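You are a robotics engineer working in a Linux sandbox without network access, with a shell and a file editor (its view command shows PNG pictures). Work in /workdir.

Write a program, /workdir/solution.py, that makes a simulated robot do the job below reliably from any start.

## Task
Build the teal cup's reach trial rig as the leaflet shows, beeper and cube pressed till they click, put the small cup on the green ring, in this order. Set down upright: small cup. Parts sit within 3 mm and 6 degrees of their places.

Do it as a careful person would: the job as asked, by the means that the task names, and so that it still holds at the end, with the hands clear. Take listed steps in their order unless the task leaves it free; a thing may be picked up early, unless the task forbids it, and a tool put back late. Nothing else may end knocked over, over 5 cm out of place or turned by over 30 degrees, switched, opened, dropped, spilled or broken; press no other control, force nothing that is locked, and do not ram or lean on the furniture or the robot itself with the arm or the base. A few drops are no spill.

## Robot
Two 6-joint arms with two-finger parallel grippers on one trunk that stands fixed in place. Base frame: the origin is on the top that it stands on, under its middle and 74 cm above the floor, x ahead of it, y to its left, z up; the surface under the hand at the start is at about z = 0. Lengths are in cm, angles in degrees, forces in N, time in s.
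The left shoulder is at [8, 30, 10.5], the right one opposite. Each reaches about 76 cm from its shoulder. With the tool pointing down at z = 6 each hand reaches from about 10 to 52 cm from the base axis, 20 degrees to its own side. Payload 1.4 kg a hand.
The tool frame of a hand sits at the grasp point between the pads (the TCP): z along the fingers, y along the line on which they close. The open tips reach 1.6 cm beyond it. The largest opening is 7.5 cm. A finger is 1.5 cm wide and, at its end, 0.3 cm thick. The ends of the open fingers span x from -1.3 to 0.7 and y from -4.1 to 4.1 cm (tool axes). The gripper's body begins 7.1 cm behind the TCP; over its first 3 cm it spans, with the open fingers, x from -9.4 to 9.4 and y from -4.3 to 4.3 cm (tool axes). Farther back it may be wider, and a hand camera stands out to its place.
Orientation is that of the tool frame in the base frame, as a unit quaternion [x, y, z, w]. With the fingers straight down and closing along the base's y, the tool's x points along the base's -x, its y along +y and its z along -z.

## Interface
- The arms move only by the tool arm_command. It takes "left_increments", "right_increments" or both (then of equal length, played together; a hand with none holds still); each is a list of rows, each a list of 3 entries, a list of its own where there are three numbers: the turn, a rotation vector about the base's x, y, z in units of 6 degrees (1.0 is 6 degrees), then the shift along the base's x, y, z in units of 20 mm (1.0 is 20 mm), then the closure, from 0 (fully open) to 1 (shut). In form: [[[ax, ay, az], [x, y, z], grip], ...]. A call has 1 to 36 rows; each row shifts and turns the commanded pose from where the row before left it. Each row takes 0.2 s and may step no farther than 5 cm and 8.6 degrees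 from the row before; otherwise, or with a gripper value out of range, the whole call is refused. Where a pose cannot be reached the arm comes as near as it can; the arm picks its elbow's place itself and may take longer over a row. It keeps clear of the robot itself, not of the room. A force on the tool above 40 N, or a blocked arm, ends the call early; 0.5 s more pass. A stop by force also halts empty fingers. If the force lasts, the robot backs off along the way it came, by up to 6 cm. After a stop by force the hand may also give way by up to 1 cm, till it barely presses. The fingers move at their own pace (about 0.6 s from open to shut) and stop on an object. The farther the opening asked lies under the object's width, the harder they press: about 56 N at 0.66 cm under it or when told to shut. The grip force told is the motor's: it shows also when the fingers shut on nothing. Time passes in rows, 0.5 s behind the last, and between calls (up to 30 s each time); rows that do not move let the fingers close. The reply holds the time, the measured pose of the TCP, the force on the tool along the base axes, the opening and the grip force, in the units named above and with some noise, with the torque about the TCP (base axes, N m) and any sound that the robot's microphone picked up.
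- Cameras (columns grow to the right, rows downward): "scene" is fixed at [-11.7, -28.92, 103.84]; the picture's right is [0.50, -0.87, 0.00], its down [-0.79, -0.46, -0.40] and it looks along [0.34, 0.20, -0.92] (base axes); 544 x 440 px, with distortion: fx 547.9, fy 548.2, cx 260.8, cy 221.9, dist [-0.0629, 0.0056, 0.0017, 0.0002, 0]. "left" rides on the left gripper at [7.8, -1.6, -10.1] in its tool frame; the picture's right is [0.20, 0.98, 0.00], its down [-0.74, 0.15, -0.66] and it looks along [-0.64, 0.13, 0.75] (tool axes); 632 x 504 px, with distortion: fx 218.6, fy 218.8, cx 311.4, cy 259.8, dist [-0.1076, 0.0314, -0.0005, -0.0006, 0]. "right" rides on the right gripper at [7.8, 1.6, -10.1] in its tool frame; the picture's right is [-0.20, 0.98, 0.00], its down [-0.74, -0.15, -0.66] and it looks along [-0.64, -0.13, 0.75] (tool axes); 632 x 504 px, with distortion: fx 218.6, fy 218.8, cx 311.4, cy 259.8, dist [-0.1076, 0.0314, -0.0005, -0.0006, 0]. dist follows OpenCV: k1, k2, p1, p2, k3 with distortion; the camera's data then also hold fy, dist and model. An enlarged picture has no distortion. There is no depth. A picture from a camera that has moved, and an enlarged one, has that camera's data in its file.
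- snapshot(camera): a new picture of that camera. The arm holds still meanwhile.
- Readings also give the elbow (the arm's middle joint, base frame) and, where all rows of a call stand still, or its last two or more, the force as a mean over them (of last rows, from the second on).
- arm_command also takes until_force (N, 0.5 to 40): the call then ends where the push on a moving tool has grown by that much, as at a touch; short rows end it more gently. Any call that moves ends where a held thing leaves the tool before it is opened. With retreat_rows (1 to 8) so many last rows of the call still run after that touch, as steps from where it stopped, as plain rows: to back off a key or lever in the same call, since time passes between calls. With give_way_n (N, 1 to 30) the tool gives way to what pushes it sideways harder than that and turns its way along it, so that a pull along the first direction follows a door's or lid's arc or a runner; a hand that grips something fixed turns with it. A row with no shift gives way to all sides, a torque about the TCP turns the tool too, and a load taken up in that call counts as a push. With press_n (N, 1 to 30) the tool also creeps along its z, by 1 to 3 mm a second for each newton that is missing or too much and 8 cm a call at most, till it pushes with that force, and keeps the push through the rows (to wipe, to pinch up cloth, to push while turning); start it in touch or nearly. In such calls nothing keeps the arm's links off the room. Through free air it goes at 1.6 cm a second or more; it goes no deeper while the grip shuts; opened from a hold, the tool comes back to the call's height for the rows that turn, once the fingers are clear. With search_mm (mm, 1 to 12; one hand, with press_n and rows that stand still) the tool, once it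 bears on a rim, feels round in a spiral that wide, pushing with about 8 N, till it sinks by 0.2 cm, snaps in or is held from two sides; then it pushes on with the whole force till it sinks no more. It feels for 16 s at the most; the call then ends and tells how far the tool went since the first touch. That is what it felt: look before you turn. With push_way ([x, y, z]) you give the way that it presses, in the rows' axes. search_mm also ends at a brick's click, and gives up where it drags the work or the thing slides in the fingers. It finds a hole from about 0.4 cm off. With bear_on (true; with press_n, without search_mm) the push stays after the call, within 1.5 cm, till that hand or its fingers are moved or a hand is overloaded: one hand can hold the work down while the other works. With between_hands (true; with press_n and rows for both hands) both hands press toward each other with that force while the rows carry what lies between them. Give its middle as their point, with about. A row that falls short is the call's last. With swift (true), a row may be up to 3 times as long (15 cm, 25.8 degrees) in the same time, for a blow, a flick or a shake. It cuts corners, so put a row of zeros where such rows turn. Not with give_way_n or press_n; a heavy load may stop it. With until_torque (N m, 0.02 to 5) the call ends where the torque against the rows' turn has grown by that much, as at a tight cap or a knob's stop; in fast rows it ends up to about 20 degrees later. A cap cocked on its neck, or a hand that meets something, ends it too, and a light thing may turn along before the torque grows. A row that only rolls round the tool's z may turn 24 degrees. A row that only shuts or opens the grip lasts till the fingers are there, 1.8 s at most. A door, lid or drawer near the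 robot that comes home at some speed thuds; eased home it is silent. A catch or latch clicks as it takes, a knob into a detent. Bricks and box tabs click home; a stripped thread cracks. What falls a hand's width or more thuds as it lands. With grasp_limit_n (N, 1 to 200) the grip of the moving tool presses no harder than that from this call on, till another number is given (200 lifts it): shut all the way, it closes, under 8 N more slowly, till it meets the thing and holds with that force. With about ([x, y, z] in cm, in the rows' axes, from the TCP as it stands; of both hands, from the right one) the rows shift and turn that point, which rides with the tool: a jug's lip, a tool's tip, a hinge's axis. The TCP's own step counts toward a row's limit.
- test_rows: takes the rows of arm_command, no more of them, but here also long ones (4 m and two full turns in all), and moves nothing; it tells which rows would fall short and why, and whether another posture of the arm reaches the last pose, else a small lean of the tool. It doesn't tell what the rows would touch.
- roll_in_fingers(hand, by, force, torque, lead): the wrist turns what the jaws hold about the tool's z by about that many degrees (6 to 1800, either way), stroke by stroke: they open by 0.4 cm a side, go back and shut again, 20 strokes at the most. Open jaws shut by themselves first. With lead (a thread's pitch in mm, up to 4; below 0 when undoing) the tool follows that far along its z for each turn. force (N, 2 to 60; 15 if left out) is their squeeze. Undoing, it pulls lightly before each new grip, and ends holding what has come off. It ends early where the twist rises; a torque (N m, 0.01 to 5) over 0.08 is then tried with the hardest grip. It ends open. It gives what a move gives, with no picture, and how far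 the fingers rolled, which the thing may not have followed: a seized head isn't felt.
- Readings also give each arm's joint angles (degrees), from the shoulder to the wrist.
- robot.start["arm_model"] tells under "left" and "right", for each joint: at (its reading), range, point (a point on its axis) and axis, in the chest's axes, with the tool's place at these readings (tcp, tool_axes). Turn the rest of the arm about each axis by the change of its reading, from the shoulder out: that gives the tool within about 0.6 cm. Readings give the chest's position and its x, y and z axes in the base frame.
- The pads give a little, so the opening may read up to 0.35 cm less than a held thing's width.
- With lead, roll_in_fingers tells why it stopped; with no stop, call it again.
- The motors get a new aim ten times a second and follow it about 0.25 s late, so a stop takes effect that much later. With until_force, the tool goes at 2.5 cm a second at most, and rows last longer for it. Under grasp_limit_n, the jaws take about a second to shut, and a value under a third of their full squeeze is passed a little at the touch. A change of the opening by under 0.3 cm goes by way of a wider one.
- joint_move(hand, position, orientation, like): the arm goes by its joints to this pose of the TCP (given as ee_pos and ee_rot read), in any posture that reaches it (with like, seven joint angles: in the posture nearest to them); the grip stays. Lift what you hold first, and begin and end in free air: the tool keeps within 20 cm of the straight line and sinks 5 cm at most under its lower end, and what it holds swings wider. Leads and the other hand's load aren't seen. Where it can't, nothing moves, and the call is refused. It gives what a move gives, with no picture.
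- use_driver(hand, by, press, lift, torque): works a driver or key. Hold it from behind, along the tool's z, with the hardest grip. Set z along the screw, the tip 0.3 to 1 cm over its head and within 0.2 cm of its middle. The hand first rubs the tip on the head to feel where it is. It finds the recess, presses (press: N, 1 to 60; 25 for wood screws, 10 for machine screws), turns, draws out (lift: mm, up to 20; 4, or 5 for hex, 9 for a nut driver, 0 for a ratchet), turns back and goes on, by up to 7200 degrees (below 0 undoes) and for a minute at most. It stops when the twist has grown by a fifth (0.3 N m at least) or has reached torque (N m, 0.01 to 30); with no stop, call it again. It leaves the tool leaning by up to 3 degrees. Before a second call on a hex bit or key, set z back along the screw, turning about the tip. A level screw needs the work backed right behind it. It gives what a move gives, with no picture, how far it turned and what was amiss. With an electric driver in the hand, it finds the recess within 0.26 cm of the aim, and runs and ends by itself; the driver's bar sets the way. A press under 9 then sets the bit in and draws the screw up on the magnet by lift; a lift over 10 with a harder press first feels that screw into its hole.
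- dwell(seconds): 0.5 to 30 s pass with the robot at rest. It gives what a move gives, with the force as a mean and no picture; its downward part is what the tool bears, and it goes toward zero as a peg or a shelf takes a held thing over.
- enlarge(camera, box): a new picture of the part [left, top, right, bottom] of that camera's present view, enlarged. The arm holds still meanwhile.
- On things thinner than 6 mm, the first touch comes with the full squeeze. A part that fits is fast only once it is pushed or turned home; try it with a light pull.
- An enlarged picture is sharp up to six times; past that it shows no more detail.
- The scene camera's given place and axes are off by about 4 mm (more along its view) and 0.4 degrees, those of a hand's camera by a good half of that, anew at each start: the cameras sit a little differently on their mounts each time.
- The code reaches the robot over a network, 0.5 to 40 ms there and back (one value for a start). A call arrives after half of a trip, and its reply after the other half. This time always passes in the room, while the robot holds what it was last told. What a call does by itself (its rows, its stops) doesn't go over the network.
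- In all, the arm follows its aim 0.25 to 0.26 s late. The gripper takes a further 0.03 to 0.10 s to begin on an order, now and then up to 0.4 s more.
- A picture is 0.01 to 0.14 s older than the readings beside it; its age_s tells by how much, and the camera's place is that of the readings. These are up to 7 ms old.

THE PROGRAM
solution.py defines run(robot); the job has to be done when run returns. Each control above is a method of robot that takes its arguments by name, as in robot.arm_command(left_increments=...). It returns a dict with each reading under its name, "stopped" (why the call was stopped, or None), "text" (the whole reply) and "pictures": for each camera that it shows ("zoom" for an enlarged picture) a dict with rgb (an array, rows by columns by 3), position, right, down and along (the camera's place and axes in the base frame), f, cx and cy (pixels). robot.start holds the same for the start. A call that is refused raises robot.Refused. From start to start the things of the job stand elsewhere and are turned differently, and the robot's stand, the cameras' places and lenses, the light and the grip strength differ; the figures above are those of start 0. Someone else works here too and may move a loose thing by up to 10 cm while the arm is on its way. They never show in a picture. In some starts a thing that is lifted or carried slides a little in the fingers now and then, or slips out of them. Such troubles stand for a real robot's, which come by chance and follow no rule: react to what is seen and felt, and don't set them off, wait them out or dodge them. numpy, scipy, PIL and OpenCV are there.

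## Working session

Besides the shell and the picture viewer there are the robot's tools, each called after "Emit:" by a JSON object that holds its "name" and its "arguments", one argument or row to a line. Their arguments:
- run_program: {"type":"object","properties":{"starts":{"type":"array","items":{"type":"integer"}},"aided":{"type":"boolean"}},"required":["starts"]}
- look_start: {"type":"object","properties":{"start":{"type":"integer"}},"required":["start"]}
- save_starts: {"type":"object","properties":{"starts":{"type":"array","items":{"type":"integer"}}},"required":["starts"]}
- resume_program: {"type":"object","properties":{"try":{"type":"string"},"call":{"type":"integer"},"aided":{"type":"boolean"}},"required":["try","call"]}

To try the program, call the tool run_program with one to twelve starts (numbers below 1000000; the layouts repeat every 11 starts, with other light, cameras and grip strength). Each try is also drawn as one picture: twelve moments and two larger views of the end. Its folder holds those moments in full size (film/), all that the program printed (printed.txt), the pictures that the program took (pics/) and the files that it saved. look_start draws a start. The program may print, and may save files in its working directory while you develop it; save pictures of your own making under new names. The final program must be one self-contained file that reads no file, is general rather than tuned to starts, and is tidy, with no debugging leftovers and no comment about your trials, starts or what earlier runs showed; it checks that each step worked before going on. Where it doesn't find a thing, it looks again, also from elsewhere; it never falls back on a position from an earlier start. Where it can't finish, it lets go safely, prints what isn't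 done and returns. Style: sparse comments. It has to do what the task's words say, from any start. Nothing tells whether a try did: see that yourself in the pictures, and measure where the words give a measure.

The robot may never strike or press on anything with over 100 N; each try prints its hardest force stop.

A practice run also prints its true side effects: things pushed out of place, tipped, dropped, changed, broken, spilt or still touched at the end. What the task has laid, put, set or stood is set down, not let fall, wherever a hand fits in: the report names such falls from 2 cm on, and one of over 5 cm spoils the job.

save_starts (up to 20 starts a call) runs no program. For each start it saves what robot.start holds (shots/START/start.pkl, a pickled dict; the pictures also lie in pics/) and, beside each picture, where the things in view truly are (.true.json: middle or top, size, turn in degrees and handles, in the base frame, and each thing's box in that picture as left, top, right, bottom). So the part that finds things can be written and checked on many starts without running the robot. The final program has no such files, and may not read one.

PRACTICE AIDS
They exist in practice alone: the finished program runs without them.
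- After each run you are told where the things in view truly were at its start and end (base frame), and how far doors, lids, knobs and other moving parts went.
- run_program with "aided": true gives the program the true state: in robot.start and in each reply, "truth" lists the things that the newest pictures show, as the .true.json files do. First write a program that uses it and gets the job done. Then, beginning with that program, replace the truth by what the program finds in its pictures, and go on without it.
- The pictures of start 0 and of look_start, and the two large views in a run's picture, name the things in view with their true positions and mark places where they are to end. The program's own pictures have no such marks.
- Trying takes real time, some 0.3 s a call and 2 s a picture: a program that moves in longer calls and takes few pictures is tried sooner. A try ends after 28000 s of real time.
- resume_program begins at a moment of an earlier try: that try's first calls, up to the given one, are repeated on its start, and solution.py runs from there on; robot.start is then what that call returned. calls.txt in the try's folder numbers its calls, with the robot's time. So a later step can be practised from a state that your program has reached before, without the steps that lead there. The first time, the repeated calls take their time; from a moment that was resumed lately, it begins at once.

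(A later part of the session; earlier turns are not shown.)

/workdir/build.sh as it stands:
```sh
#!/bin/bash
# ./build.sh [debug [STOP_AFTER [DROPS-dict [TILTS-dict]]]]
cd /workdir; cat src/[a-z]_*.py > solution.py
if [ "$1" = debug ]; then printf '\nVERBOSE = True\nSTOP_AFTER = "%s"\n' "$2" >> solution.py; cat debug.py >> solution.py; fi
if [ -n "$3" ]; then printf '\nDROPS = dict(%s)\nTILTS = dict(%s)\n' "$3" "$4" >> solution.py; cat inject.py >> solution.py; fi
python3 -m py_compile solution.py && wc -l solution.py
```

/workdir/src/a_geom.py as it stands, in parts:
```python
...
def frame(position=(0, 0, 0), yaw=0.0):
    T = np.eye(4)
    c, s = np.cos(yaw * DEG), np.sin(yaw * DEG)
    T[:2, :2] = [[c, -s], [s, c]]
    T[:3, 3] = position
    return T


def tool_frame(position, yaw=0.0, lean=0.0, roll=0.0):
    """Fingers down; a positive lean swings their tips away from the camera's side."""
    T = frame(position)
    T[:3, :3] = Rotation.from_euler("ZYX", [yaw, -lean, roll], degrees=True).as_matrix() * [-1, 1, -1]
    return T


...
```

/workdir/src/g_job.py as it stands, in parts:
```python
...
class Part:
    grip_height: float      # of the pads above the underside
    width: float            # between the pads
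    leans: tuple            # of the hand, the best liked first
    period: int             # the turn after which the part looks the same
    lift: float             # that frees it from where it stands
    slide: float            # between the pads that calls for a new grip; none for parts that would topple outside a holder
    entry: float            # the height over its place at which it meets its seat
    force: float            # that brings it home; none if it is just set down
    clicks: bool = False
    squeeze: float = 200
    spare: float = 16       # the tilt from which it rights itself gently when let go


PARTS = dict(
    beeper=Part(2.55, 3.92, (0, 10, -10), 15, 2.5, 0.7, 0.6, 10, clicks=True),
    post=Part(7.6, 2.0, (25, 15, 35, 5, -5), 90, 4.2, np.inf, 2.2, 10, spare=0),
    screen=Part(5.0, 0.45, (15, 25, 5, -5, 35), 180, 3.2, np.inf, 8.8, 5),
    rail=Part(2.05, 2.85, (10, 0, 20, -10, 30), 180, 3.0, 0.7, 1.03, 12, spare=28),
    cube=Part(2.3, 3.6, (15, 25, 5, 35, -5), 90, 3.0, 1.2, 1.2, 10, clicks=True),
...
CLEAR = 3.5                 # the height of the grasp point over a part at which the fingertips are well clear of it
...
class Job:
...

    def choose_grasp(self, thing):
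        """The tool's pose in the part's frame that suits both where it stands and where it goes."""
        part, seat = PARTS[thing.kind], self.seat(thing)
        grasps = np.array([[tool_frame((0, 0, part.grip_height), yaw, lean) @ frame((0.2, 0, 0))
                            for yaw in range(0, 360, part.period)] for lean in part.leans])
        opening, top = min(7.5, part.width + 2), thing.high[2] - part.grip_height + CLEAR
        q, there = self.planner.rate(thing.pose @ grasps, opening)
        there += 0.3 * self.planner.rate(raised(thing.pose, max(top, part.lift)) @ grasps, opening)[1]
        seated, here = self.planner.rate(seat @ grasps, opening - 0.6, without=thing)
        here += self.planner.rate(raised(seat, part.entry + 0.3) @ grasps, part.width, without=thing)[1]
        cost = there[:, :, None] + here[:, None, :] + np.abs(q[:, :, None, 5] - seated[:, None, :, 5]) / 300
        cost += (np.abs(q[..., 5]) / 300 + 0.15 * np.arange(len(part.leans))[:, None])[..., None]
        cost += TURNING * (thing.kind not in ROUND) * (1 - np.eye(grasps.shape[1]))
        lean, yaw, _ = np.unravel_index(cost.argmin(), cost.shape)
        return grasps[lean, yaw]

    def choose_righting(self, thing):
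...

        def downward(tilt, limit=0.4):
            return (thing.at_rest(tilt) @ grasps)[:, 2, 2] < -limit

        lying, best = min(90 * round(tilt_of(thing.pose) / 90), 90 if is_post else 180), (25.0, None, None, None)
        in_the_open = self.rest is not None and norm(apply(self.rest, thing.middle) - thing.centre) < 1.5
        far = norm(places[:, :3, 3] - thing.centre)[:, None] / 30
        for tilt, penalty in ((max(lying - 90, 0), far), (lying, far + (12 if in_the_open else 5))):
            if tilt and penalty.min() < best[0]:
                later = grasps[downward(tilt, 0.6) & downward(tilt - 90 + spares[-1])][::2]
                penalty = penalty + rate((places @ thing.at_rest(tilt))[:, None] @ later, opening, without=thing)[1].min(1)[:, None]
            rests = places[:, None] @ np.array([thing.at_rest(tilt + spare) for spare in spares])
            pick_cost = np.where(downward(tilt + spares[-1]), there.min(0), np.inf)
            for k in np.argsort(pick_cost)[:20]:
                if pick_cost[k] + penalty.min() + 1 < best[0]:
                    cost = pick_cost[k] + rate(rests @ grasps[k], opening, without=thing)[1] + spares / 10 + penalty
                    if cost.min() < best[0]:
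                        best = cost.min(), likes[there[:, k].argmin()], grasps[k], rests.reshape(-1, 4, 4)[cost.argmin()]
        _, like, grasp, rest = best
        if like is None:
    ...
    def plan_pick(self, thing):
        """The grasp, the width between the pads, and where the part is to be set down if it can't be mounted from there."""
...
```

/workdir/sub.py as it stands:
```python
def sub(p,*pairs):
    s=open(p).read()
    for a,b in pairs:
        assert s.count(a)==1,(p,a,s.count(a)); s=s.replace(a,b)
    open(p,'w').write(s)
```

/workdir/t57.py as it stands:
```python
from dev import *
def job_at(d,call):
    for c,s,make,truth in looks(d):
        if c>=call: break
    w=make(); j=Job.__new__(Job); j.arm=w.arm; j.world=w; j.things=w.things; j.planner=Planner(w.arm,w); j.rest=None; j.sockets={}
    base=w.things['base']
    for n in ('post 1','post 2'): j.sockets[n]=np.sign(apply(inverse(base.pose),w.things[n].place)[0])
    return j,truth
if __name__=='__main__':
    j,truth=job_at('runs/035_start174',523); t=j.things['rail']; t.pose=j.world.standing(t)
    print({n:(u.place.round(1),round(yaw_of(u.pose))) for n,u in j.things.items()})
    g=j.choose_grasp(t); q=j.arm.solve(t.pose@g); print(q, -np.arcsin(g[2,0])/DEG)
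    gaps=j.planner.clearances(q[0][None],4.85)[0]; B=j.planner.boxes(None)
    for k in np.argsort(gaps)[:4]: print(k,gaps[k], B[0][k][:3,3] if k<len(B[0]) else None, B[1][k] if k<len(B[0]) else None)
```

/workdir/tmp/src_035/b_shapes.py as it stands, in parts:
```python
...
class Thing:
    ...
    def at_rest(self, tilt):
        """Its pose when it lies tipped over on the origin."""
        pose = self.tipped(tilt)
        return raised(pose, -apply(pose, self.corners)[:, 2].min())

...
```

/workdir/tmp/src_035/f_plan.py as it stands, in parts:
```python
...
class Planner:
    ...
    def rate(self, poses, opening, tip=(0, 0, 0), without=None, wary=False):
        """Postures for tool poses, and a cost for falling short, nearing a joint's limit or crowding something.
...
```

```bash
cd /workdir; python3 - <<'E'
from sub import sub
sub('src/g_job.py',('''    def choose_grasp(self, thing):
        """The tool's pose in the part's frame that suits both where it stands and where it goes."""
        part, seat = PARTS[thing.kind], self.seat(thing)
        grasps = np.array([[tool_frame((0, 0, part.grip_height), yaw, lean) @ frame((0.2, 0, 0))
                            for yaw in range(0, 360, part.period)] for lean in part.leans])
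        opening, top = min(7.5, part.width + 2), thing.high[2] - part.grip_height + CLEAR
''','''    def choose_grasp(self, thing):
        """The tool's pose in the part's frame that suits both where it stands and where it goes."""
        part, seat = PARTS[thing.kind], self.seat(thing)
        grasps, opening, top = part.grasps(), min(7.5, part.width + 2), thing.high[2] - part.grip_height + CLEAR
'''),
('''    spare: float = 16       # the tilt from which it rights itself gently when let go
''','''    spare: float = 16       # the tilt from which it rights itself gently when let go

    def grasps(self, step=0):
        """The tool's poses on the upright part, by lean and yaw."""
        return np.array([[tool_frame((0, 0, self.grip_height), yaw, lean) @ frame((0.2, 0, 0))
                          for yaw in range(0, 360, max(step, self.period))] for lean in self.leans])
'''),
('''            if tilt and penalty.min() < best[0]:
                later = grasps[downward(tilt, 0.6) & downward(tilt - 90 + spares[-1])][::2]
                penalty = penalty + rate((places @ thing.at_rest(tilt))[:, None] @ later, opening, without=thing)[1].min(1)[:, None]
''','''            if penalty.min() > best[0]:
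                break
            later, span = part.grasps(60)[:3].reshape(-1, 4, 4), min(7.5, part.width + 2)
            if tilt:
                later, span = grasps[downward(tilt, 0.6) & downward(tilt - 90 + spares[-1])][::2], opening
            penalty = penalty + rate((places @ thing.at_rest(tilt))[:, None] @ later, span, without=thing)[1].min(1)[:, None]
'''))
E
cat >> t57.py <<'E'
    t0=time.time(); g,w,rest=j.plan_pick(t); print(time.time()-t0, w, rest)
    t.pose=rest; print(j.plan_pick(t)[1:])
E
OMP_NUM_THREADS=1 python3 t57.py | tail -7
```

```text
39 1.0728154182434082 [ 29.96 -17.19   1.41] [9.47 1.42 0.38]
33 1.3335828323612424 [ 25.2  -14.34   1.6 ] [0.98 0.4  0.8 ]
3.950476884841919 0.95 [[ -1.    -0.02   0.    16.  ]
 [  0.02  -1.     0.   -54.12]
 [  0.     0.     1.     0.  ]
 [  0.     0.     0.     1.  ]]
(2.85, None)
```

```bash
cd /workdir; ./build.sh debug none "beeper=1,cube=1,lay=1"
```

```text
2081 solution.py
```

Emit:
{"name": "run_program", "arguments": {
  "starts": [181,182,183,184,185,186],
  "aided": true
}}

```text
start 181: the program ran to its end; ended at 2084 s after 1080 calls; force stops 0; side effects: none; picture: runs/036_start181/film.png
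truly, at the start (base frame, cm): trial base middle [21.8, -34.9, 1.8], turned -94.0 degrees; slotted post middle [20.3, 7.8, 6.3], turned -98.0 degrees; slotted post middle [19.4, 1.4, 6.3], turned -98.0 degrees; orange screen middle [25.5, -1.6, 4.6], turned -98.0 degrees; top rail middle [12.3, 1.4, 2.3], turned -98.0 degrees; marker cube middle [18.6, -4.1, 2.6], turned -98.0 degrees; blue beeper middle [17.6, -10.5, 2.0], turned -98.0 degrees; small cup middle [25.4, -57.1, 4.1], turned -130.0 degrees; green ring top [19.0, -38.7, 1.4], turned -94.0 degrees; foam windscreen middle [42.0, -21.7, 3.7], turned -26.0 degrees; microphone middle [47.5, -24.4, 2.8], turned -26.0 degrees; microphone mute button middle [50.6, -26.0, 4.3], slid to -0.0 (shut 0.0, open 0.2); blue wooden block middle [28.0, 30.0, 2.0], turned -93.0 degrees; yellow wooden block middle [33.0, 19.0, 2.0], turned -76.0 degrees; cereal bowl middle [52.0, 37.0, 3.4], turned -90.0 degrees; red wooden block middle [23.0, 22.0, 2.0], turned -110.0 degrees
truly, at the end (base frame, cm): trial base middle [19.5, -35.6, 1.8], turned -100.0 degrees; slotted post middle [20.5, 9.3, 6.3], turned -98.0 degrees; slotted post middle [20.4, 5.9, 6.4], turned -98.0 degrees; orange screen middle [25.5, -1.6, 4.6], turned -98.0 degrees; top rail middle [12.3, 1.4, 2.3], turned -98.0 degrees; marker cube middle [18.6, -4.1, 2.6], turned -98.0 degrees; blue beeper middle [18.5, -29.3, 2.6], turned -84.0 degrees; small cup middle [25.4, -57.1, 4.1], turned -130.0 degrees; green ring top [16.4, -39.1, 1.4], turned -100.0 degrees; yellow corn tub middle [23.0, 52.0, 2.8], turned -60.0 degrees; green wooden block middle [22.0, 40.0, 2.0], turned -59.0 degrees; blue wooden block middle [28.0, 30.0, 2.0], turned -93.0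 degrees; cereal bowl middle [52.0, 37.0, 3.4], turned -90.0 degrees; grey tray middle [47.0, 63.0, 1.8], turned 0.0 degrees; red wooden block middle [23.0, 22.0, 2.0], turned -110.0 degrees; yellow wooden block middle [33.0, 19.0, 2.0], turned -76.0 degrees
truly, parts that move: microphone mute button slides from 0 (shut) to 2 (open) mm: -0 at the start, -0 to -0 on the way, -0 at the end
OK    !! MOVED 15 slotted post [20.3  7.8  6.3] -> [19.6  2.8  6.3] -98.0 18
   !! DROP beeper 15 [ 21.6 -23.7   4.2] 49
   !! find beeper
   !! EXAM 25 beeper [ 21.1 -21.    1.9] 90 True true ([20.3, -21.0, 2.0], -1.0, 90)
   !! RIGHT -10 > -10 at [ 19. -19.   2.] tilt 90
   !! EXAM 44 beeper [ 19.8 -18.3   1.9] 89 True true ([18.9, -18.3, 2.0], -69.0, 90)
   !! RIGHT -29 > 44 at [ 30. -20.   1.] tilt 16
   !! EXAM 52 beeper [ 19.9 -18.3   1.9] 90 True true ([18.9, -18.3, 2.0], -69.0, 90)
   !! RIGHT -26 > 48 at [ 30. -20.   1.] tilt 16
   !! EXAM 60 beeper [ 19.9 -18.2   1.9] 89 True true ([18.9, -18.3, 2.0], -69.0, 90)
   !! RIGHT -25 > 48 at [ 30. -20.   1.] tilt 16
   !! EXAM 68 beeper [ 19.9 -18.2   1.9] 89 True true ([18.9, -18.3, 2.0], -69.0, 90)
   !! RIGHT -29 > 44 at [ 30. -20.   1.] tilt 16
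   !! EXAM 76 beeper [ 19.8 -18.2   1.9] 89 True true ([18.9, -18.3, 2.0], -69.0, 90)
   !! RIGHT -29 > 44 at [ 30. -20.   1.] tilt 16
   !! EXAM 84 beeper [ 19.9 -18.2   1.9] 90 True true ([18.9, -18.3, 2.0], -69.0, 90)
   !! RIGHT -26 > 48 at [ 16. -10.   1.] tilt 16
   !! EXAM 92 beeper [ 19.9 -18.2   1.9] 89 True true ([18.9, -18.3, 2.0], -69.0, 90)
   !! RIGHT -29 > 44 at [ 30. -20.   1.] tilt 16
Setback: the beeper could not be picked up.
   !! EXAM 101 beeper [ 19.9 -18.2   1.9] 90 True true ([18.9, -18.3, 2.0], -69.0, 90)
   !! RIGHT -30 > 44 at [ 30. -20.   1.] tilt 16
   !! EXAM 109 beeper [ 19.8 -18.2   1.9] 89 True true ([18.9, -18.3, 2.0], -69.0, 90)
   !! RIGHT -25 >

start 182: the program ran to its end; ended at 777 s after 353 calls; force stops 0; side effects: none; picture: runs/036_start182/film.png
truly, at the start (base frame, cm): trial base middle [22.9, -18.2, 1.8], turned -93.0 degrees; slotted post middle [21.9, 17.0, 6.3], turned -88.0 degrees; slotted post middle [22.1, 10.5, 6.3], turned -88.0 degrees; orange screen middle [28.7, 8.7, 4.6], turned -88.0 degrees; top rail middle [15.2, 9.2, 2.3], turned -88.0 degrees; marker cube middle [22.3, 5.0, 2.6], turned -88.0 degrees; blue beeper middle [22.5, -1.5, 2.0], turned -88.0 degrees; small cup middle [25.3, -45.2, 4.1], turned -128.0 degrees; green ring top [20.2, -22.1, 1.4], turned -93.0 degrees; yellow wooden block middle [33.0, 29.0, 2.0], turned -76.0 degrees; blue wooden block middle [28.0, 40.0, 2.0], turned -93.0 degrees; trial rig leaflet middle [53.0, 16.5, 13.3], turned -90.0 degrees; microphone mute button middle [50.6, -16.0, 4.3], slid to -0.0 (shut 0.0, open 0.2); red wooden block middle [23.0, 32.0, 2.0], turned -110.0 degrees; microphone middle [47.5, -14.4, 2.8], turned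 -26.0 degrees; foam windscreen middle [42.0, -11.7, 3.7], turned -26.0 degrees
truly, at the end (base frame, cm): trial base middle [22.9, -18.2, 1.8], turned -93.0 degrees; slotted post middle [28.8, -10.5, 6.9], turned -93.0 degrees; slotted post middle [28.0, -26.5, 6.9], turned -93.0 degrees; orange screen middle [28.3, -18.6, 7.4], turned -93.0 degrees; top rail middle [28.4, -18.5, 12.9], turned 87.0 degrees; marker cube middle [28.4, -18.5, 15.0], turned 87.0 degrees; blue beeper middle [21.2, -12.1, 2.6], turned -174.0 degrees; small cup middle [20.2, -22.0, 5.5], turned -39.0 degrees; green ring top [20.2, -22.1, 1.4], turned -93.0 degrees; blue wooden block middle [28.0, 40.0, 2.0], turned -93.0 degrees; green wooden block middle [22.0, 50.0, 2.0], turned -59.0 degrees; yellow corn tub middle [23.0, 62.0, 2.8], turned -60.0 degrees; cereal bowl middle [52.0, 47.0, 3.4], turned -90.0 degrees; red wooden block middle [23.0, 32.0, 2.0], turned -110.0 degrees; yellow wooden block middle [33.0, 29.0, 2.0], turned -76.0 degrees; foam windscreen middle [42.0, -11.7, 3.7], turned -26.0 degrees
truly, parts that move: microphone mute button slides from 0 (shut) to 2 (open) mm: -0 at the start, -0 to -0 on the way, -0 at the end
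OK    !! DROP beeper 18 [ 20.8 -12.5   5.6] 56
   !! EXAM 26 beeper [ 21.2 -11.4   3.3] 15 True true ([21.5, -11.6, 3.1], -172.0, 19)
   !! LAY 5.6 [19.6  5.5  2.1] [-0.9  0.   0.5]
   !! find rail
   !! EXAM 174 rail [18.2  5.4  2.2] 91 True true ([18.8, 5.0, 2.3], -92.0, 90)
   !! RIGHT -3 > -2 at [17.  7.  2.] tilt 90
   !! EXAM 195 rail [15.9  6.6  2.3] 90 True true ([16.6, 6.2, 2.3], -88.0, 90)
   !! RIGHT -14 > 48 at [15.  7.  1.] tilt 28
   !! EXAM 217 rail [15.4  6.6  2.3] 0 False true ([16.0, 6.3, 2.3], 92.0, 0)
   !! DROP cube 257 [ 16.8 -17.8   4.7] 50
   !! EXAM 268 cube [ 16.  -16.2   3.2] 90 True true ([16.0, -16.6, 3.2], 170.0, 90)
   !! RIGHT -30 > 44 at [22.  1.  1.] tilt 16
   !! EXAM 287 cube [21.8  0.8  2.6] 0 False true ([22.2, 0.3, 2.6], 153.0, 0)

start 183: the program ran to its end; ended at 555 s after 269 calls; force stops 0; side effects: none; picture: runs/036_start183/film.png
truly, at the start (base frame, cm): trial base middle [23.2, -41.6, 1.8], turned -90.0 degrees; slotted post middle [30.4, -0.7, 6.3], turned -99.0 degrees; slotted post middle [29.4, -7.1, 6.3], turned -99.0 degrees; orange screen middle [35.5, -10.0, 4.6], turned -99.0 degrees; top rail middle [22.3, -7.0, 2.3], turned -99.0 degrees; marker cube middle [28.6, -12.5, 2.6], turned -99.0 degrees; blue beeper middle [27.6, -19.0, 2.0], turned -99.0 degrees; small cup middle [26.7, -63.5, 4.1], turned -97.0 degrees; green ring top [20.7, -45.6, 1.4], turned -90.0 degrees; foam windscreen middle [42.0, -31.7, 3.7], turned -26.0 degrees; microphone middle [47.5, -34.4, 2.8], turned -26.0 degrees; microphone mute button middle [50.6, -36.0, 4.3], slid to -0.0 (shut 0.0, open 0.2); cereal bowl middle [52.0, 27.0, 3.4], turned -90.0 degrees; blue wooden block middle [28.0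, 20.0, 2.0], turned -93.0 degrees; green wooden block middle [22.0, 30.0, 2.0], turned -59.0 degrees; yellow corn tub middle [23.0, 42.0, 2.8], turned -60.0 degrees
truly, at the end (base frame, cm): trial base middle [23.2, -41.6, 1.8], turned -90.0 degrees; slotted post middle [28.8, -33.6, 6.9], turned -90.0 degrees; slotted post middle [28.7, -49.6, 6.9], turned -90.0 degrees; orange screen middle [28.7, -41.6, 7.4], turned 90.0 degrees; top rail middle [28.7, -41.7, 12.9], turned -90.0 degrees; marker cube middle [28.7, -41.7, 15.0], turned 90.0 degrees; blue beeper middle [21.3, -35.6, 2.6], turned -130.0 degrees; small cup middle [20.8, -45.6, 5.5], turned -50.0 degrees; green ring top [20.7, -45.6, 1.4], turned -90.0 degrees; yellow corn tub middle [23.0, 42.0, 2.8], turned -60.0 degrees; grey tray middle [47.0, 53.0, 1.8], turned 0.0 degrees; green wooden block middle [22.0, 30.0, 2.0], turned -59.0 degrees; cereal bowl middle [52.0, 27.0, 3.4], turned -90.0 degrees; foam windscreen middle [42.0, -31.7, 3.7], turned -26.0 degrees; blue wooden block middle [28.0, 20.0, 2.0], turned -93.0 degrees; microphone middle [47.5, -34.4, 2.8], turned -26.0 degrees
truly, parts that move: microphone mute button slides from 0 (shut) to 2 (open) mm: -0 at the start, -0 to -0 on the way, -0 at the end
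OK    !! MOVED 6 top rail [22.3 -7.   2.3] -> [24.  -9.5  2.3] -98.0 0
   !! DROP beeper 16 [ 23.9 -26.2   4.4] 48
   !! find beeper
   !! EXAM 26 beeper [ 24.7 -23.2   1.6] 15 True true ([24.7, -22.6, 1.6], -101.0, 15)
   !! LAY 2.2 [ 24.8 -12.3   0.8] [0. 0. 1.]
   !! DROP cube 187 [ 18.3 -25.7   4.4] 56
   !! EXAM 198 cube [ 19.2 -23.9   1.8] 90 True true ([19.3, -23.3, 1.8], 53.0, 90)
   !! RIGHT -26 > 48 at [ 28. -16.   1.] tilt 16
   !! EXAM 217 cube [ 27.8 -16.3   2.6] 0 False true ([28.0, -15.9, 2.6], 142.0, 0)

start 184: the program ran to its end; ended at 656 s after 327 calls; force stops 0; side effects: none; picture: runs/036_start184/film.png
truly, at the start (base frame, cm): trial base middle [23.4, -36.0, 1.8], turned -92.0 degrees; slotted post middle [22.3, 5.3, 6.3], turned -102.0 degrees; slotted post middle [21.0, -1.1, 6.3], turned -102.0 degrees; orange screen middle [27.0, -4.4, 4.6], turned -102.0 degrees; top rail middle [14.0, -0.7, 2.3], turned -102.0 degrees; marker cube middle [19.9, -6.5, 2.6], turned -102.0 degrees; blue beeper middle [18.6, -12.8, 2.0], turned -102.0 degrees; small cup middle [23.9, -56.7, 4.1], turned -82.0 degrees; green ring top [20.8, -39.9, 1.4], turned -92.0 degrees; foam windscreen middle [42.0, -21.7, 3.7], turned -26.0 degrees; microphone middle [47.5, -24.4, 2.8], turned -26.0 degrees; microphone mute button middle [50.6, -26.0, 4.3], slid to -0.0 (shut 0.0, open 0.2); blue wooden block middle [28.0, 30.0, 2.0], turned -93.0 degrees; yellow wooden block middle [33.0, 19.0, 2.0], turned -76.0 degrees; cereal bowl middle [52.0, 37.0, 3.4], turned -90.0 degrees; red wooden block middle [23.0, 22.0, 2.0], turned -110.0 degrees
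truly, at the end (base frame, cm): trial base middle [23.4, -36.0, 1.8], turned -92.0 degrees; slotted post middle [29.1, -28.1, 6.9], turned -92.0 degrees; slotted post middle [28.7, -44.1, 6.9], turned -92.0 degrees; orange screen middle [28.9, -36.1, 7.4], turned 88.0 degrees; top rail middle [29.0, -36.1, 12.9], turned 88.0 degrees; marker cube middle [29.0, -36.1, 15.0], turned -92.0 degrees; blue beeper middle [21.6, -29.9, 2.6], turned -140.0 degrees; small cup middle [20.9, -39.9, 5.5], turned -65.0 degrees; green ring top [20.8, -39.9, 1.4], turned -92.0 degrees; yellow corn tub middle [23.0, 52.0, 2.8], turned -60.0 degrees; green wooden block middle [22.0, 40.0, 2.0], turned -59.0 degrees; blue wooden block middle [28.0, 30.0, 2.0], turned -93.0 degrees; grey tray middle [47.0, 63.0, 1.8], turned 0.0 degrees; cereal bowl middle [52.0, 37.0, 3.4], turned -90.0 degrees; red wooden block middle [23.0, 22.0, 2.0], turned -110.0 degrees; yellow wooden block middle [33.0, 19.0, 2.0], turned -76.0 degrees
truly, parts that move: microphone mute button slides from 0 (shut) to 2 (open) mm: -0 at the start, -0 to -0 on the way, -0 at the end
OK    !! DROP beeper 15 [ 25.7 -35.7   4.3] 47
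   !! EXAM 23 beeper [ 26.3 -35.3   2.6] 0 False true ([26.9, -34.4, 2.6], -129.0, 0)
   !! LAY 1.3 [16.6 -6.5  0.8] [0. 0. 1.]
   !! EXAM 169 rail [16.6 -6.5  2.3] 0 False true ([16.5, -5.9, 2.3], 79.0, 0)
   !! RIGHT 0 > 0 at [15. -3.  1.] tilt 0
   !! EXAM 190 rail [14.9 -2.8  2.3] 0 False true ([14.6, -2.3, 2.3], 78.0, 0)
   !! DROP cube 236 [ 25.7 -19.3   4.2] 58
   !! EXAM 246 cube [ 25.6 -18.9   2.4] 68 True true ([25.7, -18.0, 2.3], -97.0, 68)
   !! RIGHT -16 > 44 at [ 20. -12.   1.] tilt 8
   !! EXAM 268 cube [ 20.1 -11.9   2.6] 0 False true ([20.1, -11.2, 2.6], -43.0, 0)

start 185: the program ran to its end; ended at 250 s after 36 calls; force stops 0; side effects: trial beeper on the floor; picture: runs/036_start185/film.png
truly, at the start (base frame, cm): trial base middle [24.5, -39.9, 1.8], turned -84.0 degrees; slotted post middle [17.6, -1.1, 6.3], turned -91.0 degrees; slotted post middle [17.6, -7.6, 6.3], turned -91.0 degrees; orange screen middle [24.0, -9.6, 4.6], turned -91.0 degrees; top rail middle [10.6, -8.5, 2.3], turned -91.0 degrees; marker cube middle [17.5, -13.1, 2.6], turned -91.0 degrees; blue beeper middle [17.4, -19.6, 2.0], turned -91.0 degrees; small cup middle [26.8, -61.4, 4.1], turned -115.0 degrees; green ring top [22.4, -44.1, 1.4], turned -84.0 degrees; foam windscreen middle [42.0, -31.7, 3.7], turned -26.0 degrees; microphone middle [47.5, -34.4, 2.8], turned -26.0 degrees; microphone mute button middle [50.6, -36.0, 4.3], slid to -0.0 (shut 0.0, open 0.2); cereal bowl middle [52.0, 27.0, 3.4], turned -90.0 degrees; blue wooden block middle [28.0, 20.0, 2.0], turned -93.0 degrees; green wooden block middle [22.0, 30.0, 2.0], turned -59.0 degrees; yellow corn tub middle [23.0, 42.0, 2.8], turned -60.0 degrees
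truly, at the end (base frame, cm): trial base middle [24.5, -39.9, 1.8], turned -84.0 degrees; slotted post middle [17.6, -1.1, 6.3], turned -91.0 degrees; slotted post middle [17.6, -7.6, 6.3], turned -91.0 degrees; orange screen middle [24.0, -9.6, 4.6], turned -91.0 degrees; top rail middle [10.6, -8.5, 2.3], turned -91.0 degrees; marker cube middle [17.5, -13.1, 2.6], turned -91.0 degrees; blue beeper middle [-202.6, -159.3, -72.0], turned 170.0 degrees; small cup middle [26.8, -61.4, 4.1], turned -115.0 degrees; green ring top [22.4, -44.1, 1.4], turned -84.0 degrees; cereal bowl middle [52.0, 27.0, 3.4], turned -90.0 degrees; blue wooden block middle [28.0, 20.0, 2.0], turned -93.0 degrees; green wooden block middle [22.0, 30.0, 2.0], turned -59.0 degrees; yellow corn tub middle [23.0, 42.0, 2.8], turned -60.0 degrees; yellow wooden block middle [33.0, 9.0, 2.0], turned -76.0 degrees; red wooden block middle [23.0, 12.0, 2.0], turned -110.0 degrees; grey tray middle [47.0, 53.0, 1.8], turned 0.0 degrees
truly, parts that move: microphone mute button slides from 0 (shut) to 2 (open) mm: -0 at the start, -0 to -0 on the way, -0 at the end
OK    !! DROP beeper 15 [ 22.1 -36.8   5.7] 51
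   !! 17 arm_command None ['heard: thud']
   !! 18 arm_command None ['heard: thud']
   !! find beeper
Stopped: the beeper was not found.
Not in place: post 1, post 2, cube, beeper, screen, rail, cup

start 186: the program ran to its end; ended at 784 s after 350 calls; force stops 0; side effects: none; picture: runs/036_start186/film.png
truly, at the start (base frame, cm): trial base middle [23.5, -16.5, 1.8], turned -90.0 degrees; slotted post middle [26.5, 19.6, 6.3], turned -86.0 degrees; slotted post middle [27.1, 13.1, 6.3], turned -86.0 degrees; orange screen middle [33.7, 11.6, 4.6], turned -86.0 degrees; top rail middle [20.2, 11.6, 2.3], turned -86.0 degrees; marker cube middle [27.5, 7.6, 2.6], turned -86.0 degrees; blue beeper middle [28.0, 1.2, 2.0], turned -86.0 degrees; small cup middle [20.2, -44.0, 4.1], turned -144.0 degrees; green ring top [21.0, -20.5, 1.4], turned -90.0 degrees; yellow wooden block middle [33.0, 29.0, 2.0], turned -76.0 degrees; red tomato tub middle [38.0, -38.6, 4.1], turned -19.0 degrees; trial rig leaflet middle [53.4, 16.8, 13.3], turned -90.0 degrees; blue wooden block middle [28.0, 40.0, 2.0], turned -93.0 degrees; microphone mute button middle [50.6, -16.0, 4.3], slid to -0.0 (shut 0.0, open 0.2); microphone middle [47.5, -14.4, 2.8], turned -26.0 degrees; red wooden block middle [23.0, 32.0, 2.0], turned -110.0 degrees
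truly, at the end (base frame, cm): trial base middle [23.5, -16.5, 1.8], turned -90.0 degrees; slotted post middle [29.0, -8.5, 6.9], turned -180.0 degrees; slotted post middle [29.0, -24.5, 6.9], turned -90.0 degrees; orange screen middle [28.9, -16.6, 7.4], turned -90.0 degrees; top rail middle [29.0, -16.5, 12.9], turned -90.0 degrees; marker cube middle [29.0, -16.5, 15.0], turned 90.0 degrees; blue beeper middle [21.5, -10.5, 2.6], turned -50.0 degrees; small cup middle [21.1, -20.6, 5.5], turned -34.0 degrees; green ring top [21.0, -20.5, 1.4], turned -90.0 degrees; blue wooden block middle [28.0, 40.0, 2.0], turned -93.0 degrees; green wooden block middle [22.0, 50.0, 2.0], turned -59.0 degrees; yellow corn tub middle [23.0, 62.0, 2.8], turned -60.0 degrees; cereal bowl middle [52.0, 47.0, 3.4], turned -90.0 degrees; yellow wooden block middle [33.0, 29.0, 2.0], turned -76.0 degrees; red wooden block middle [23.0, 32.0, 2.0], turned -110.0 degrees; foam windscreen middle [42.0, -11.7, 3.7], turned -26.0 degrees
truly, parts that move: microphone mute button slides from 0 (shut) to 2 (open) mm: -0 at the start, -0 to -0 on the way, -0 at the end
OK    !! DROP beeper 15 [ 23.8 -20.2   4.8] 48
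   !! EXAM 23 beeper [ 24.2 -21.7   2.9] 11 True true ([23.3, -21.7, 2.9], -71.0, 11)
   !! LAY 1.2 [12.1  7.3  1.3] [ 0.8 -0.4  0.5]
   !! EXAM 172 rail [13.1  6.9  1.4] 90 True true ([10.4, 6.1, 1.5], -113.0, 90)
   !! RIGHT -22 > 54 at [24.  9.  1.] tilt 14
   !! EXAM 192 rail [23.8  8.7  2.3] 0 False true ([21.0, 8.6, 2.3], -86.0, 0)
   !! MOVED 193 top rail [21.   8.6  2.3] -> [22.5 11.2  2.3] -86.0 0
   !! DROP cube 241 [ 19.2 -22.    5.7] 50
   !! find cube
   !! EXAM 251 cube [ 16.9 -20.    3.6] 105 True true ([15.9, -20.4, 3.5], -180.0, 105)
   !! RIGHT -22 > -30 at [24.  4.  3.] tilt 98
   !! EXAM 273 cube [25.9  3.7  2.6] 90 True true ([23.3, 3.7, 2.6], -28.0, 90)
   !! RIGHT -26 > 48 at [27.  3.  1.] tilt 16
   !! EXAM 295 cube [27.   2.6  2.6] 0 False true ([24.5, 2.7, 2.6], -175.0, 0)
```

```bash
cd /workdir; sed -n 1,75p runs/036_start181/debug.txt | cut -c1-200; grep -n "MOVED\|Setback\|== " runs/036_start181/debug.txt | cut -c1-150 | head -70
```

```text
    [2] travel at [ 20.21 -31.88  17.74] lead [ 0.41 -0.49  0.76  0.55 -0.33  0.2 ] F [0.7 0.8 1.1] w 7.5 
  fit1 [3] v2 fingers:0.44/156 dcam [-0.06  0.21  0.16] [ 0.02 -0.01  0.03]
  fit2 [3] v1 base:0.89/256 dcam [-0.88  0.18 -0.45] [-0.23 -3.9  -0.66]
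  fit3 [3] v1 board:0.71/18 cube:0.92/28 beeper:0.91/40 screen:0.89/17 rail:0.00/0 dcam [-0.02  0.04 -0.03] [ 0.03 -0.13 -0.24]
  fit4 [3] v1 cup:0.65/92 dcam [ 0.03 -0.02  0.  ] [-0.02  0.    0.04]
{'base': ([21.2, -35.0, 0.0], -98), 'board': ([21.1, -0.6, 0.0], -102), 'post 1': ([22.3, 7.9, 0.8], -102), 'post 2': ([21.0, 1.5, 0.8], -102), 'cube': ([19.9, -3.9, 0.8], -102), 'beeper': ([18.6, -10
   grasp yaw 78 lean 0
    [4] travel at [ 18.09 -10.9   14.47] lead [ 0.1   0.44 -0.48 -0.46  0.25 -0.53] F [-0.7 -0.3 -0.7] w 7.5 
  fit5 [5] v1 base:0.69/27 board:0.67/52 post 1:0.75/20 post 2:0.88/55 cube:0.82/105 beeper:0.93/58 screen:0.90/29 rail:0.54/44 dcam [ 0.62  1.11 -0.88] [ 0.77  1.15 -0.07]
== pick beeper call 5 t=24.0 cpu=18
   grasp yaw 79 lean 0
    [6] travel at [ 18.74 -10.66   6.59] lead [-0.18 -0.59  0.33 -0.26  0.48 -0.32] F [0.4 1.8 0.4] w 6.11 
  fit6 [7] v1 board:0.74/29 post 1:0.00/0 post 2:0.92/18 cube:0.88/111 beeper:0.90/66 screen:0.78/8 rail:0.77/15 dcam [-0.15 -0.05 -0.05] [-0.04  0.11  0.1 ]
  fit7 [8] v2 board:0.82/74 post 1:0.00/0 post 2:0.92/18 cube:0.80/274 beeper:0.61/299 screen:0.78/12 rail:0.72/15 dcam [-0.01 -0.05 -0.08] [ 0.14 -0.09 -0.05]
    [9] straight at [ 18.92 -10.69   5.32] lead [-0.01  0.43  0.41 -0.32  0.46 -0.06] F [-0.1  0.6  0.7] w 6.11 
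    [10] straight at [ 18.79 -10.71   3.4 ] lead [ 0.24  0.62  0.27 -0.35  0.51  0.4 ] F [0.5 0.  0.9] w 6.11 
  fit8 [11] v1 board:0.74/24 beeper:0.82/79 dcam [ 0.02 -0.02 -0.  ] [-0.03  0.03 -0.  ]
    [12] jaws at [ 18.88 -10.85   3.25] lead [ 0.26  0.19  0.25 -0.35  0.24  0.38] F [-0.1  0.3  4. ] w 3.87 
    [13] straight at [ 18.84 -10.87   5.6 ] lead [ 0.01 -0.48 -0.85  0.61  0.12  0.14] F [ 0.4  0.4 -1.9] w 3.87 
  fit9 [14] v1 beeper:0.83/63 dcam [0. 0. 0.] [0. 0. 0.]
     grip [-0.37 -0.    2.48] d [-0.13 -0.   -0.12  0.02 -0.66  0.  ] 
   !! MOVED 15 slotted post [20.3  7.8  6.3] -> [19.6  2.8  6.3] -98.0 18
    [15] travel at [ 21.33 -23.08   6.14] lead [ 0.35  0.61  0.09 -0.37  0.39 -0.23] F [-0.5 -1.2  0.1] w 3.87 
   !! DROP beeper 15 [ 21.6 -23.7   4.2] 49
    [16] jaws at [ 21.35 -23.08   6.14] lead [ 0.37  0.61  0.08 -0.34  0.32 -0.25] F [ 0.3 -0.4  0.5] w 7.46 
    [17] straight at [ 21.36 -23.09  10.83] lead [ 0.26 -0.59 -0.2   0.55  0.53 -0.01] F [-0.4 -0.3 -0.5] w 7.46 
    [18] jaws at [ 21.35 -23.13  10.93] lead [ 0.24 -0.36 -0.21  0.37  0.43 -0.14] F [-0.3  0.4 -0.2] w 0.0 
Setback: the beeper has left the fingers.
   !! recover 18
    [19] jaws at [ 21.35 -23.13  10.94] lead [ 0.26 -0.19 -0.22  0.42  0.5  -0.02] F [ 1.1 -0.6 -0.7] w 5.28 
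    [20] straight at [ 21.58 -22.95  15.38] lead [ 0.57 -0.32 -0.39  0.34  0.86  0.24] F [ 0.2  0.1 -0.4] w 5.28 
== pick beeper call 20 t=50.5 cpu=26
   !! look_at 20
    [21] travel at [ 19.64 -25.56  18.16] lead [-0.42 -0.19 -0.48 -0.56 -0.52  0.21] F [-0.7  0.  -1.7] w 5.28 
  fit10 [22] v1 base:0.84/219 cube:0.71/98 beeper:0.08/52 dcam [-0.13  0.11  0.  ] [0.03 0.03 0.32]
  fit11 [22] v1 base:0.84/219 cube:0.71/98 beeper:0.11/52 dcam [-0.13  0.09  0.  ] [0.03 0.03 0.31]
   !! find beeper
  fit12 [22] v1 base:0.84/219 board:0.74/38 post 1:0.00/0 post 2:0.29/21 cube:0.71/97 screen:0.84/28 rail:0.00/0 dcam [-0.11  0.07  0.  ] [ 0.07 -0.02  0.26]
  fit13 [22] v1 beeper:0.88/28 dcam [-0.02  0.02 -0.  ] [-0.   -0.    0.12]
   !! look_at 22
    [23] travel at [ 20.36 -23.71  18.49] lead [ 0.32  0.36 -0.57 -0.73 -0.55 -0.27] F [-0.5 -1.4 -0.6] w 5.28 
  fit14 [24] v1 base:0.89/200 board:0.69/46 cube:0.66/107 beeper:0.76/24 screen:0.70/28 dcam [ 0.    0.   -0.02] [ 0.1  -0.09 -0.32]
  fit15 [25] v2 beeper:0.51/120 dcam [-0.   -0.02  0.  ] [0.01 0.   0.05]
  fit16 [25] v2 beeper:0.53/113 dcam [-0.02 -0.02  0.  ] [0.   0.   0.07]
  fit17 [25] v2 beeper:0.40/181 dcam [-0.08 -0.06  0.01] [0.02 0.01 0.1 ]
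  fit18 [25] v2 beeper:0.37/186 dcam [ 0.01 -0.03  0.01] [0.01 0.01 0.12]
  fit19 [25] v2 base:0.84/365 board:0.68/70 cube:0.66/107 beeper:0.53/112 screen:0.73/27 dcam [-0.08 -0.06 -0.08] [ 0.11 -0.2   0.04]
   !! EXAM 25 beeper [ 21.1 -21.    1.9] 90 True true ([20.3, -21.0, 2.0], -1.0, 90)
   !! RIGHT -10 > -10 at [ 19. -19.   2.] tilt 90
    [26] travel at [ 21.21 -20.78   7.44] lead [ 0.36  0.29  0.82 -0.89  0.44 -0.37] F [0.  0.7 1. ] w 6.1 
  fit20 [27] v1 base:0.90/150 board:0.75/13 cube:0.00/0 beeper:0.81/31 screen:0.69/3 dcam [-0.18  0.   -0.04] [ 0.19  0.18 -0.25]
  fit21 [28] v2 beeper:0.47/151 dcam [ 0.01 -0.   -0.  ] [-0.  0. -0.]
  fit22 [28] v2 beeper:0.46/154 dcam [0.   0.01 0.  ] [-0.04  0.02 -0.01]
  fit23 [28] v2 beeper:0.30/245 dcam [-0. -0. -0.] [-0.   -0.    0.01]
  fit24 [28] v2 beeper:0.30/244 dcam [0.   0.01 0.  ] [-0.04  0.02 -0.  ]
  fit25 [28] v2 base:0.86/191 board:0.72/12 cube:0.00/0 beeper:0.47/152 screen:0.71/3 dcam [-0.03 -0.01 -0.04] [-0.   -0.1   0.03]
    [29] straight at [ 21.13 -20.81   5.87] lead [ 0.02  0.23  0.65 -0.62  0.48 -0.36] F [-0.5 -0.7  0.9] w 6.1 
    [30] straight at [ 21.1  -20.81   2.72] lead [ 0.1   0.39  0.71 -0.74  0.53 -0.05] F [-0.1  0.1  1. ] w 6.1 
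  fit26 [31] v1 board:0.76/8 beeper:0.79/40 dcam [-0.    0.01  0.04] [ 0.02 -0.    0.02]
    [32] nudge at [ 21.15 -20.81   2.66] lead [ 0.01 -0.05  0.82 -0.75  0.19  0.3 ] F [-0.8  0.5  0.4] w 6.1 
    [33] jaws at [ 21.11 -20.88   2.61] lead [ 0.07 -0.05  0.66 -0.69  0.2   0.32] F [0.7 1.2 3.1] w 3.86 
    [34] straight at [ 21.05 -20.86   4.98] lead [ 0.01 -0.23 -0.59  0.38  0.2   0.  ] F [-0.2 -1.2 -1.1] w 3.86 
  fit27 [35] v1 beeper:0.94/27 dcam [0. 0. 0.] [0. 0. 0.]
     grip [ 1.16 -0.    1.08] d [-0.05 -0.    0.02  0.   -0.17  0.01] 
    [36] travel at [ 20.15 -18.37   5.33] lead [-0.23  0.22  0.73 -0.66 -0.37  0.15] F [-0.2  1.2  1. ] w 3.86 
  fit28 [37] v1 beeper:0.89/27 dcam [0. 0. 0.] [0. 0. 0.]
     grip [ 1.15 -0.    1.09] d [-0.01 -0.    0.01  0.    0.09  0.01] 
  fit29 [37] v1 base:0.86/198 board:0.70/49 post 1:0.69/6 post 2:0.44/28 cube:0.73/112 screen:0.71/30 rail:0.53/33 dcam [-0.02 -0.08  0.01] [ 0.51 -0.04  0.23]
     grip [ 1.15 -0.    1.09] d [-0.  0.  0. -0. -0.  0.] 
    [38] nudge at [ 20.18 -18.38   5.3 ] lead [-0.05  0.35  0.16  0.27 -0.07 -0.31] F [ 0.3 -0.6  0. ] w 3.86 
    [39] straight at [ 20.16 -18.47   2.63] lead [-0.    0.21  0.82 -0.76  0.03  0.51] F [0.4 0.8 1. ] w 3.86 
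    [40] jaws at [ 20.07 -18.5    2.49] lead [-0.02  0.3   0.39 -0.39  0.04  0.43] F [0.6 0.2 0.4] w 5.37 
    [41] straight at [ 19.99 -18.53   7.21] lead [-0.05 -0.46 -0.39  0.11  0.04 -0.03] F [ 0.1 -0.9 -0.8] w 5.37 
   !! look_at 41
    [42] travel at [ 19.42 -21.06  18.5 ] lead [ 0.24 -0.23 -0.23  0.05  0.69  0.1 ] F [-0.5  0.5 -0.1] w 5.37 
10:== pick beeper call 5 t=24.0 cpu=18
22:   !! MOVED 15 slotted post [20.3  7.8  6.3] -> [19.6  2.8  6.3] -98.0 18
28:Setback: the beeper has left the fingers.
32:== pick beeper call 20 t=50.5 cpu=26
228:Setback: the beeper could not be picked up.
231:== pick beeper call 96 t=309.1 cpu=231
416:Setback: the beeper could not be picked up.
419:== pick beeper call 161 t=539.6 cpu=427
534:Setback: the arm was held up (it fell short).
537:== pick beeper call 208 t=684.5 cpu=535
560:== place beeper call 222 t=707.6 cpu=545
587:== pick post 2 call 237 t=730.4 cpu=551
604:== place post 2 call 247 t=745.7 cpu=558
840:Setback: the post 2 did not go into its place.
843:== place post 2 call 406 t=988.4 cpu=622
1068:Setback: the post 2 did not go into its place.
1070:   !! MOVED 553 trial base [ 20.4 -34.8   2.3] -> [ 20.3 -34.6   3.4] -100.0 8
1071:   !! MOVED 553 blue beeper [ 19.4 -28.5   2.8] -> [ 19.3 -28.3   3.4] -84.0 8
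1073:== place post 2 call 553 t=1206.8 cpu=683
1093:Setback: the arm was held up (it fell short).
1096:== place post 2 call 557 t=1224.1 cpu=697
1135:   !! MOVED 576 trial base [ 20.3 -35.3   1.8] -> [ 20.2 -35.2   2.4] -99.0 3
1317:Setback: the post 2 did not go into its place.
1320:== place post 2 call 693 t=1432.6 cpu=767
1604:Setback: the post 2 did not go into its place.
1606:   !! MOVED 869 trial base [ 19.9 -35.1   2.3] -> [ 19.7 -35.1   3.4] -100.0 8
1607:   !! MOVED 869 blue beeper [ 19.  -28.9   2.8] -> [ 18.8 -28.8   3.4] -84.0 8
1609:== place post 2 call 869 t=1716.9 cpu=864
1627:   !! MOVED 872 trial base [ 19.9 -35.3   3.6] -> [ 19.9 -35.7   1.8] -99.0 0
1669:Setback: the arm was held up (it fell short).
1672:== place post 2 call 897 t=1777.0 cpu=897
1723:Setback: the arm was held up (it fell short).
1726:== place post 2 call 930 t=1831.2 cpu=915
1946:Setback: the post 2 did not go into its place.
```

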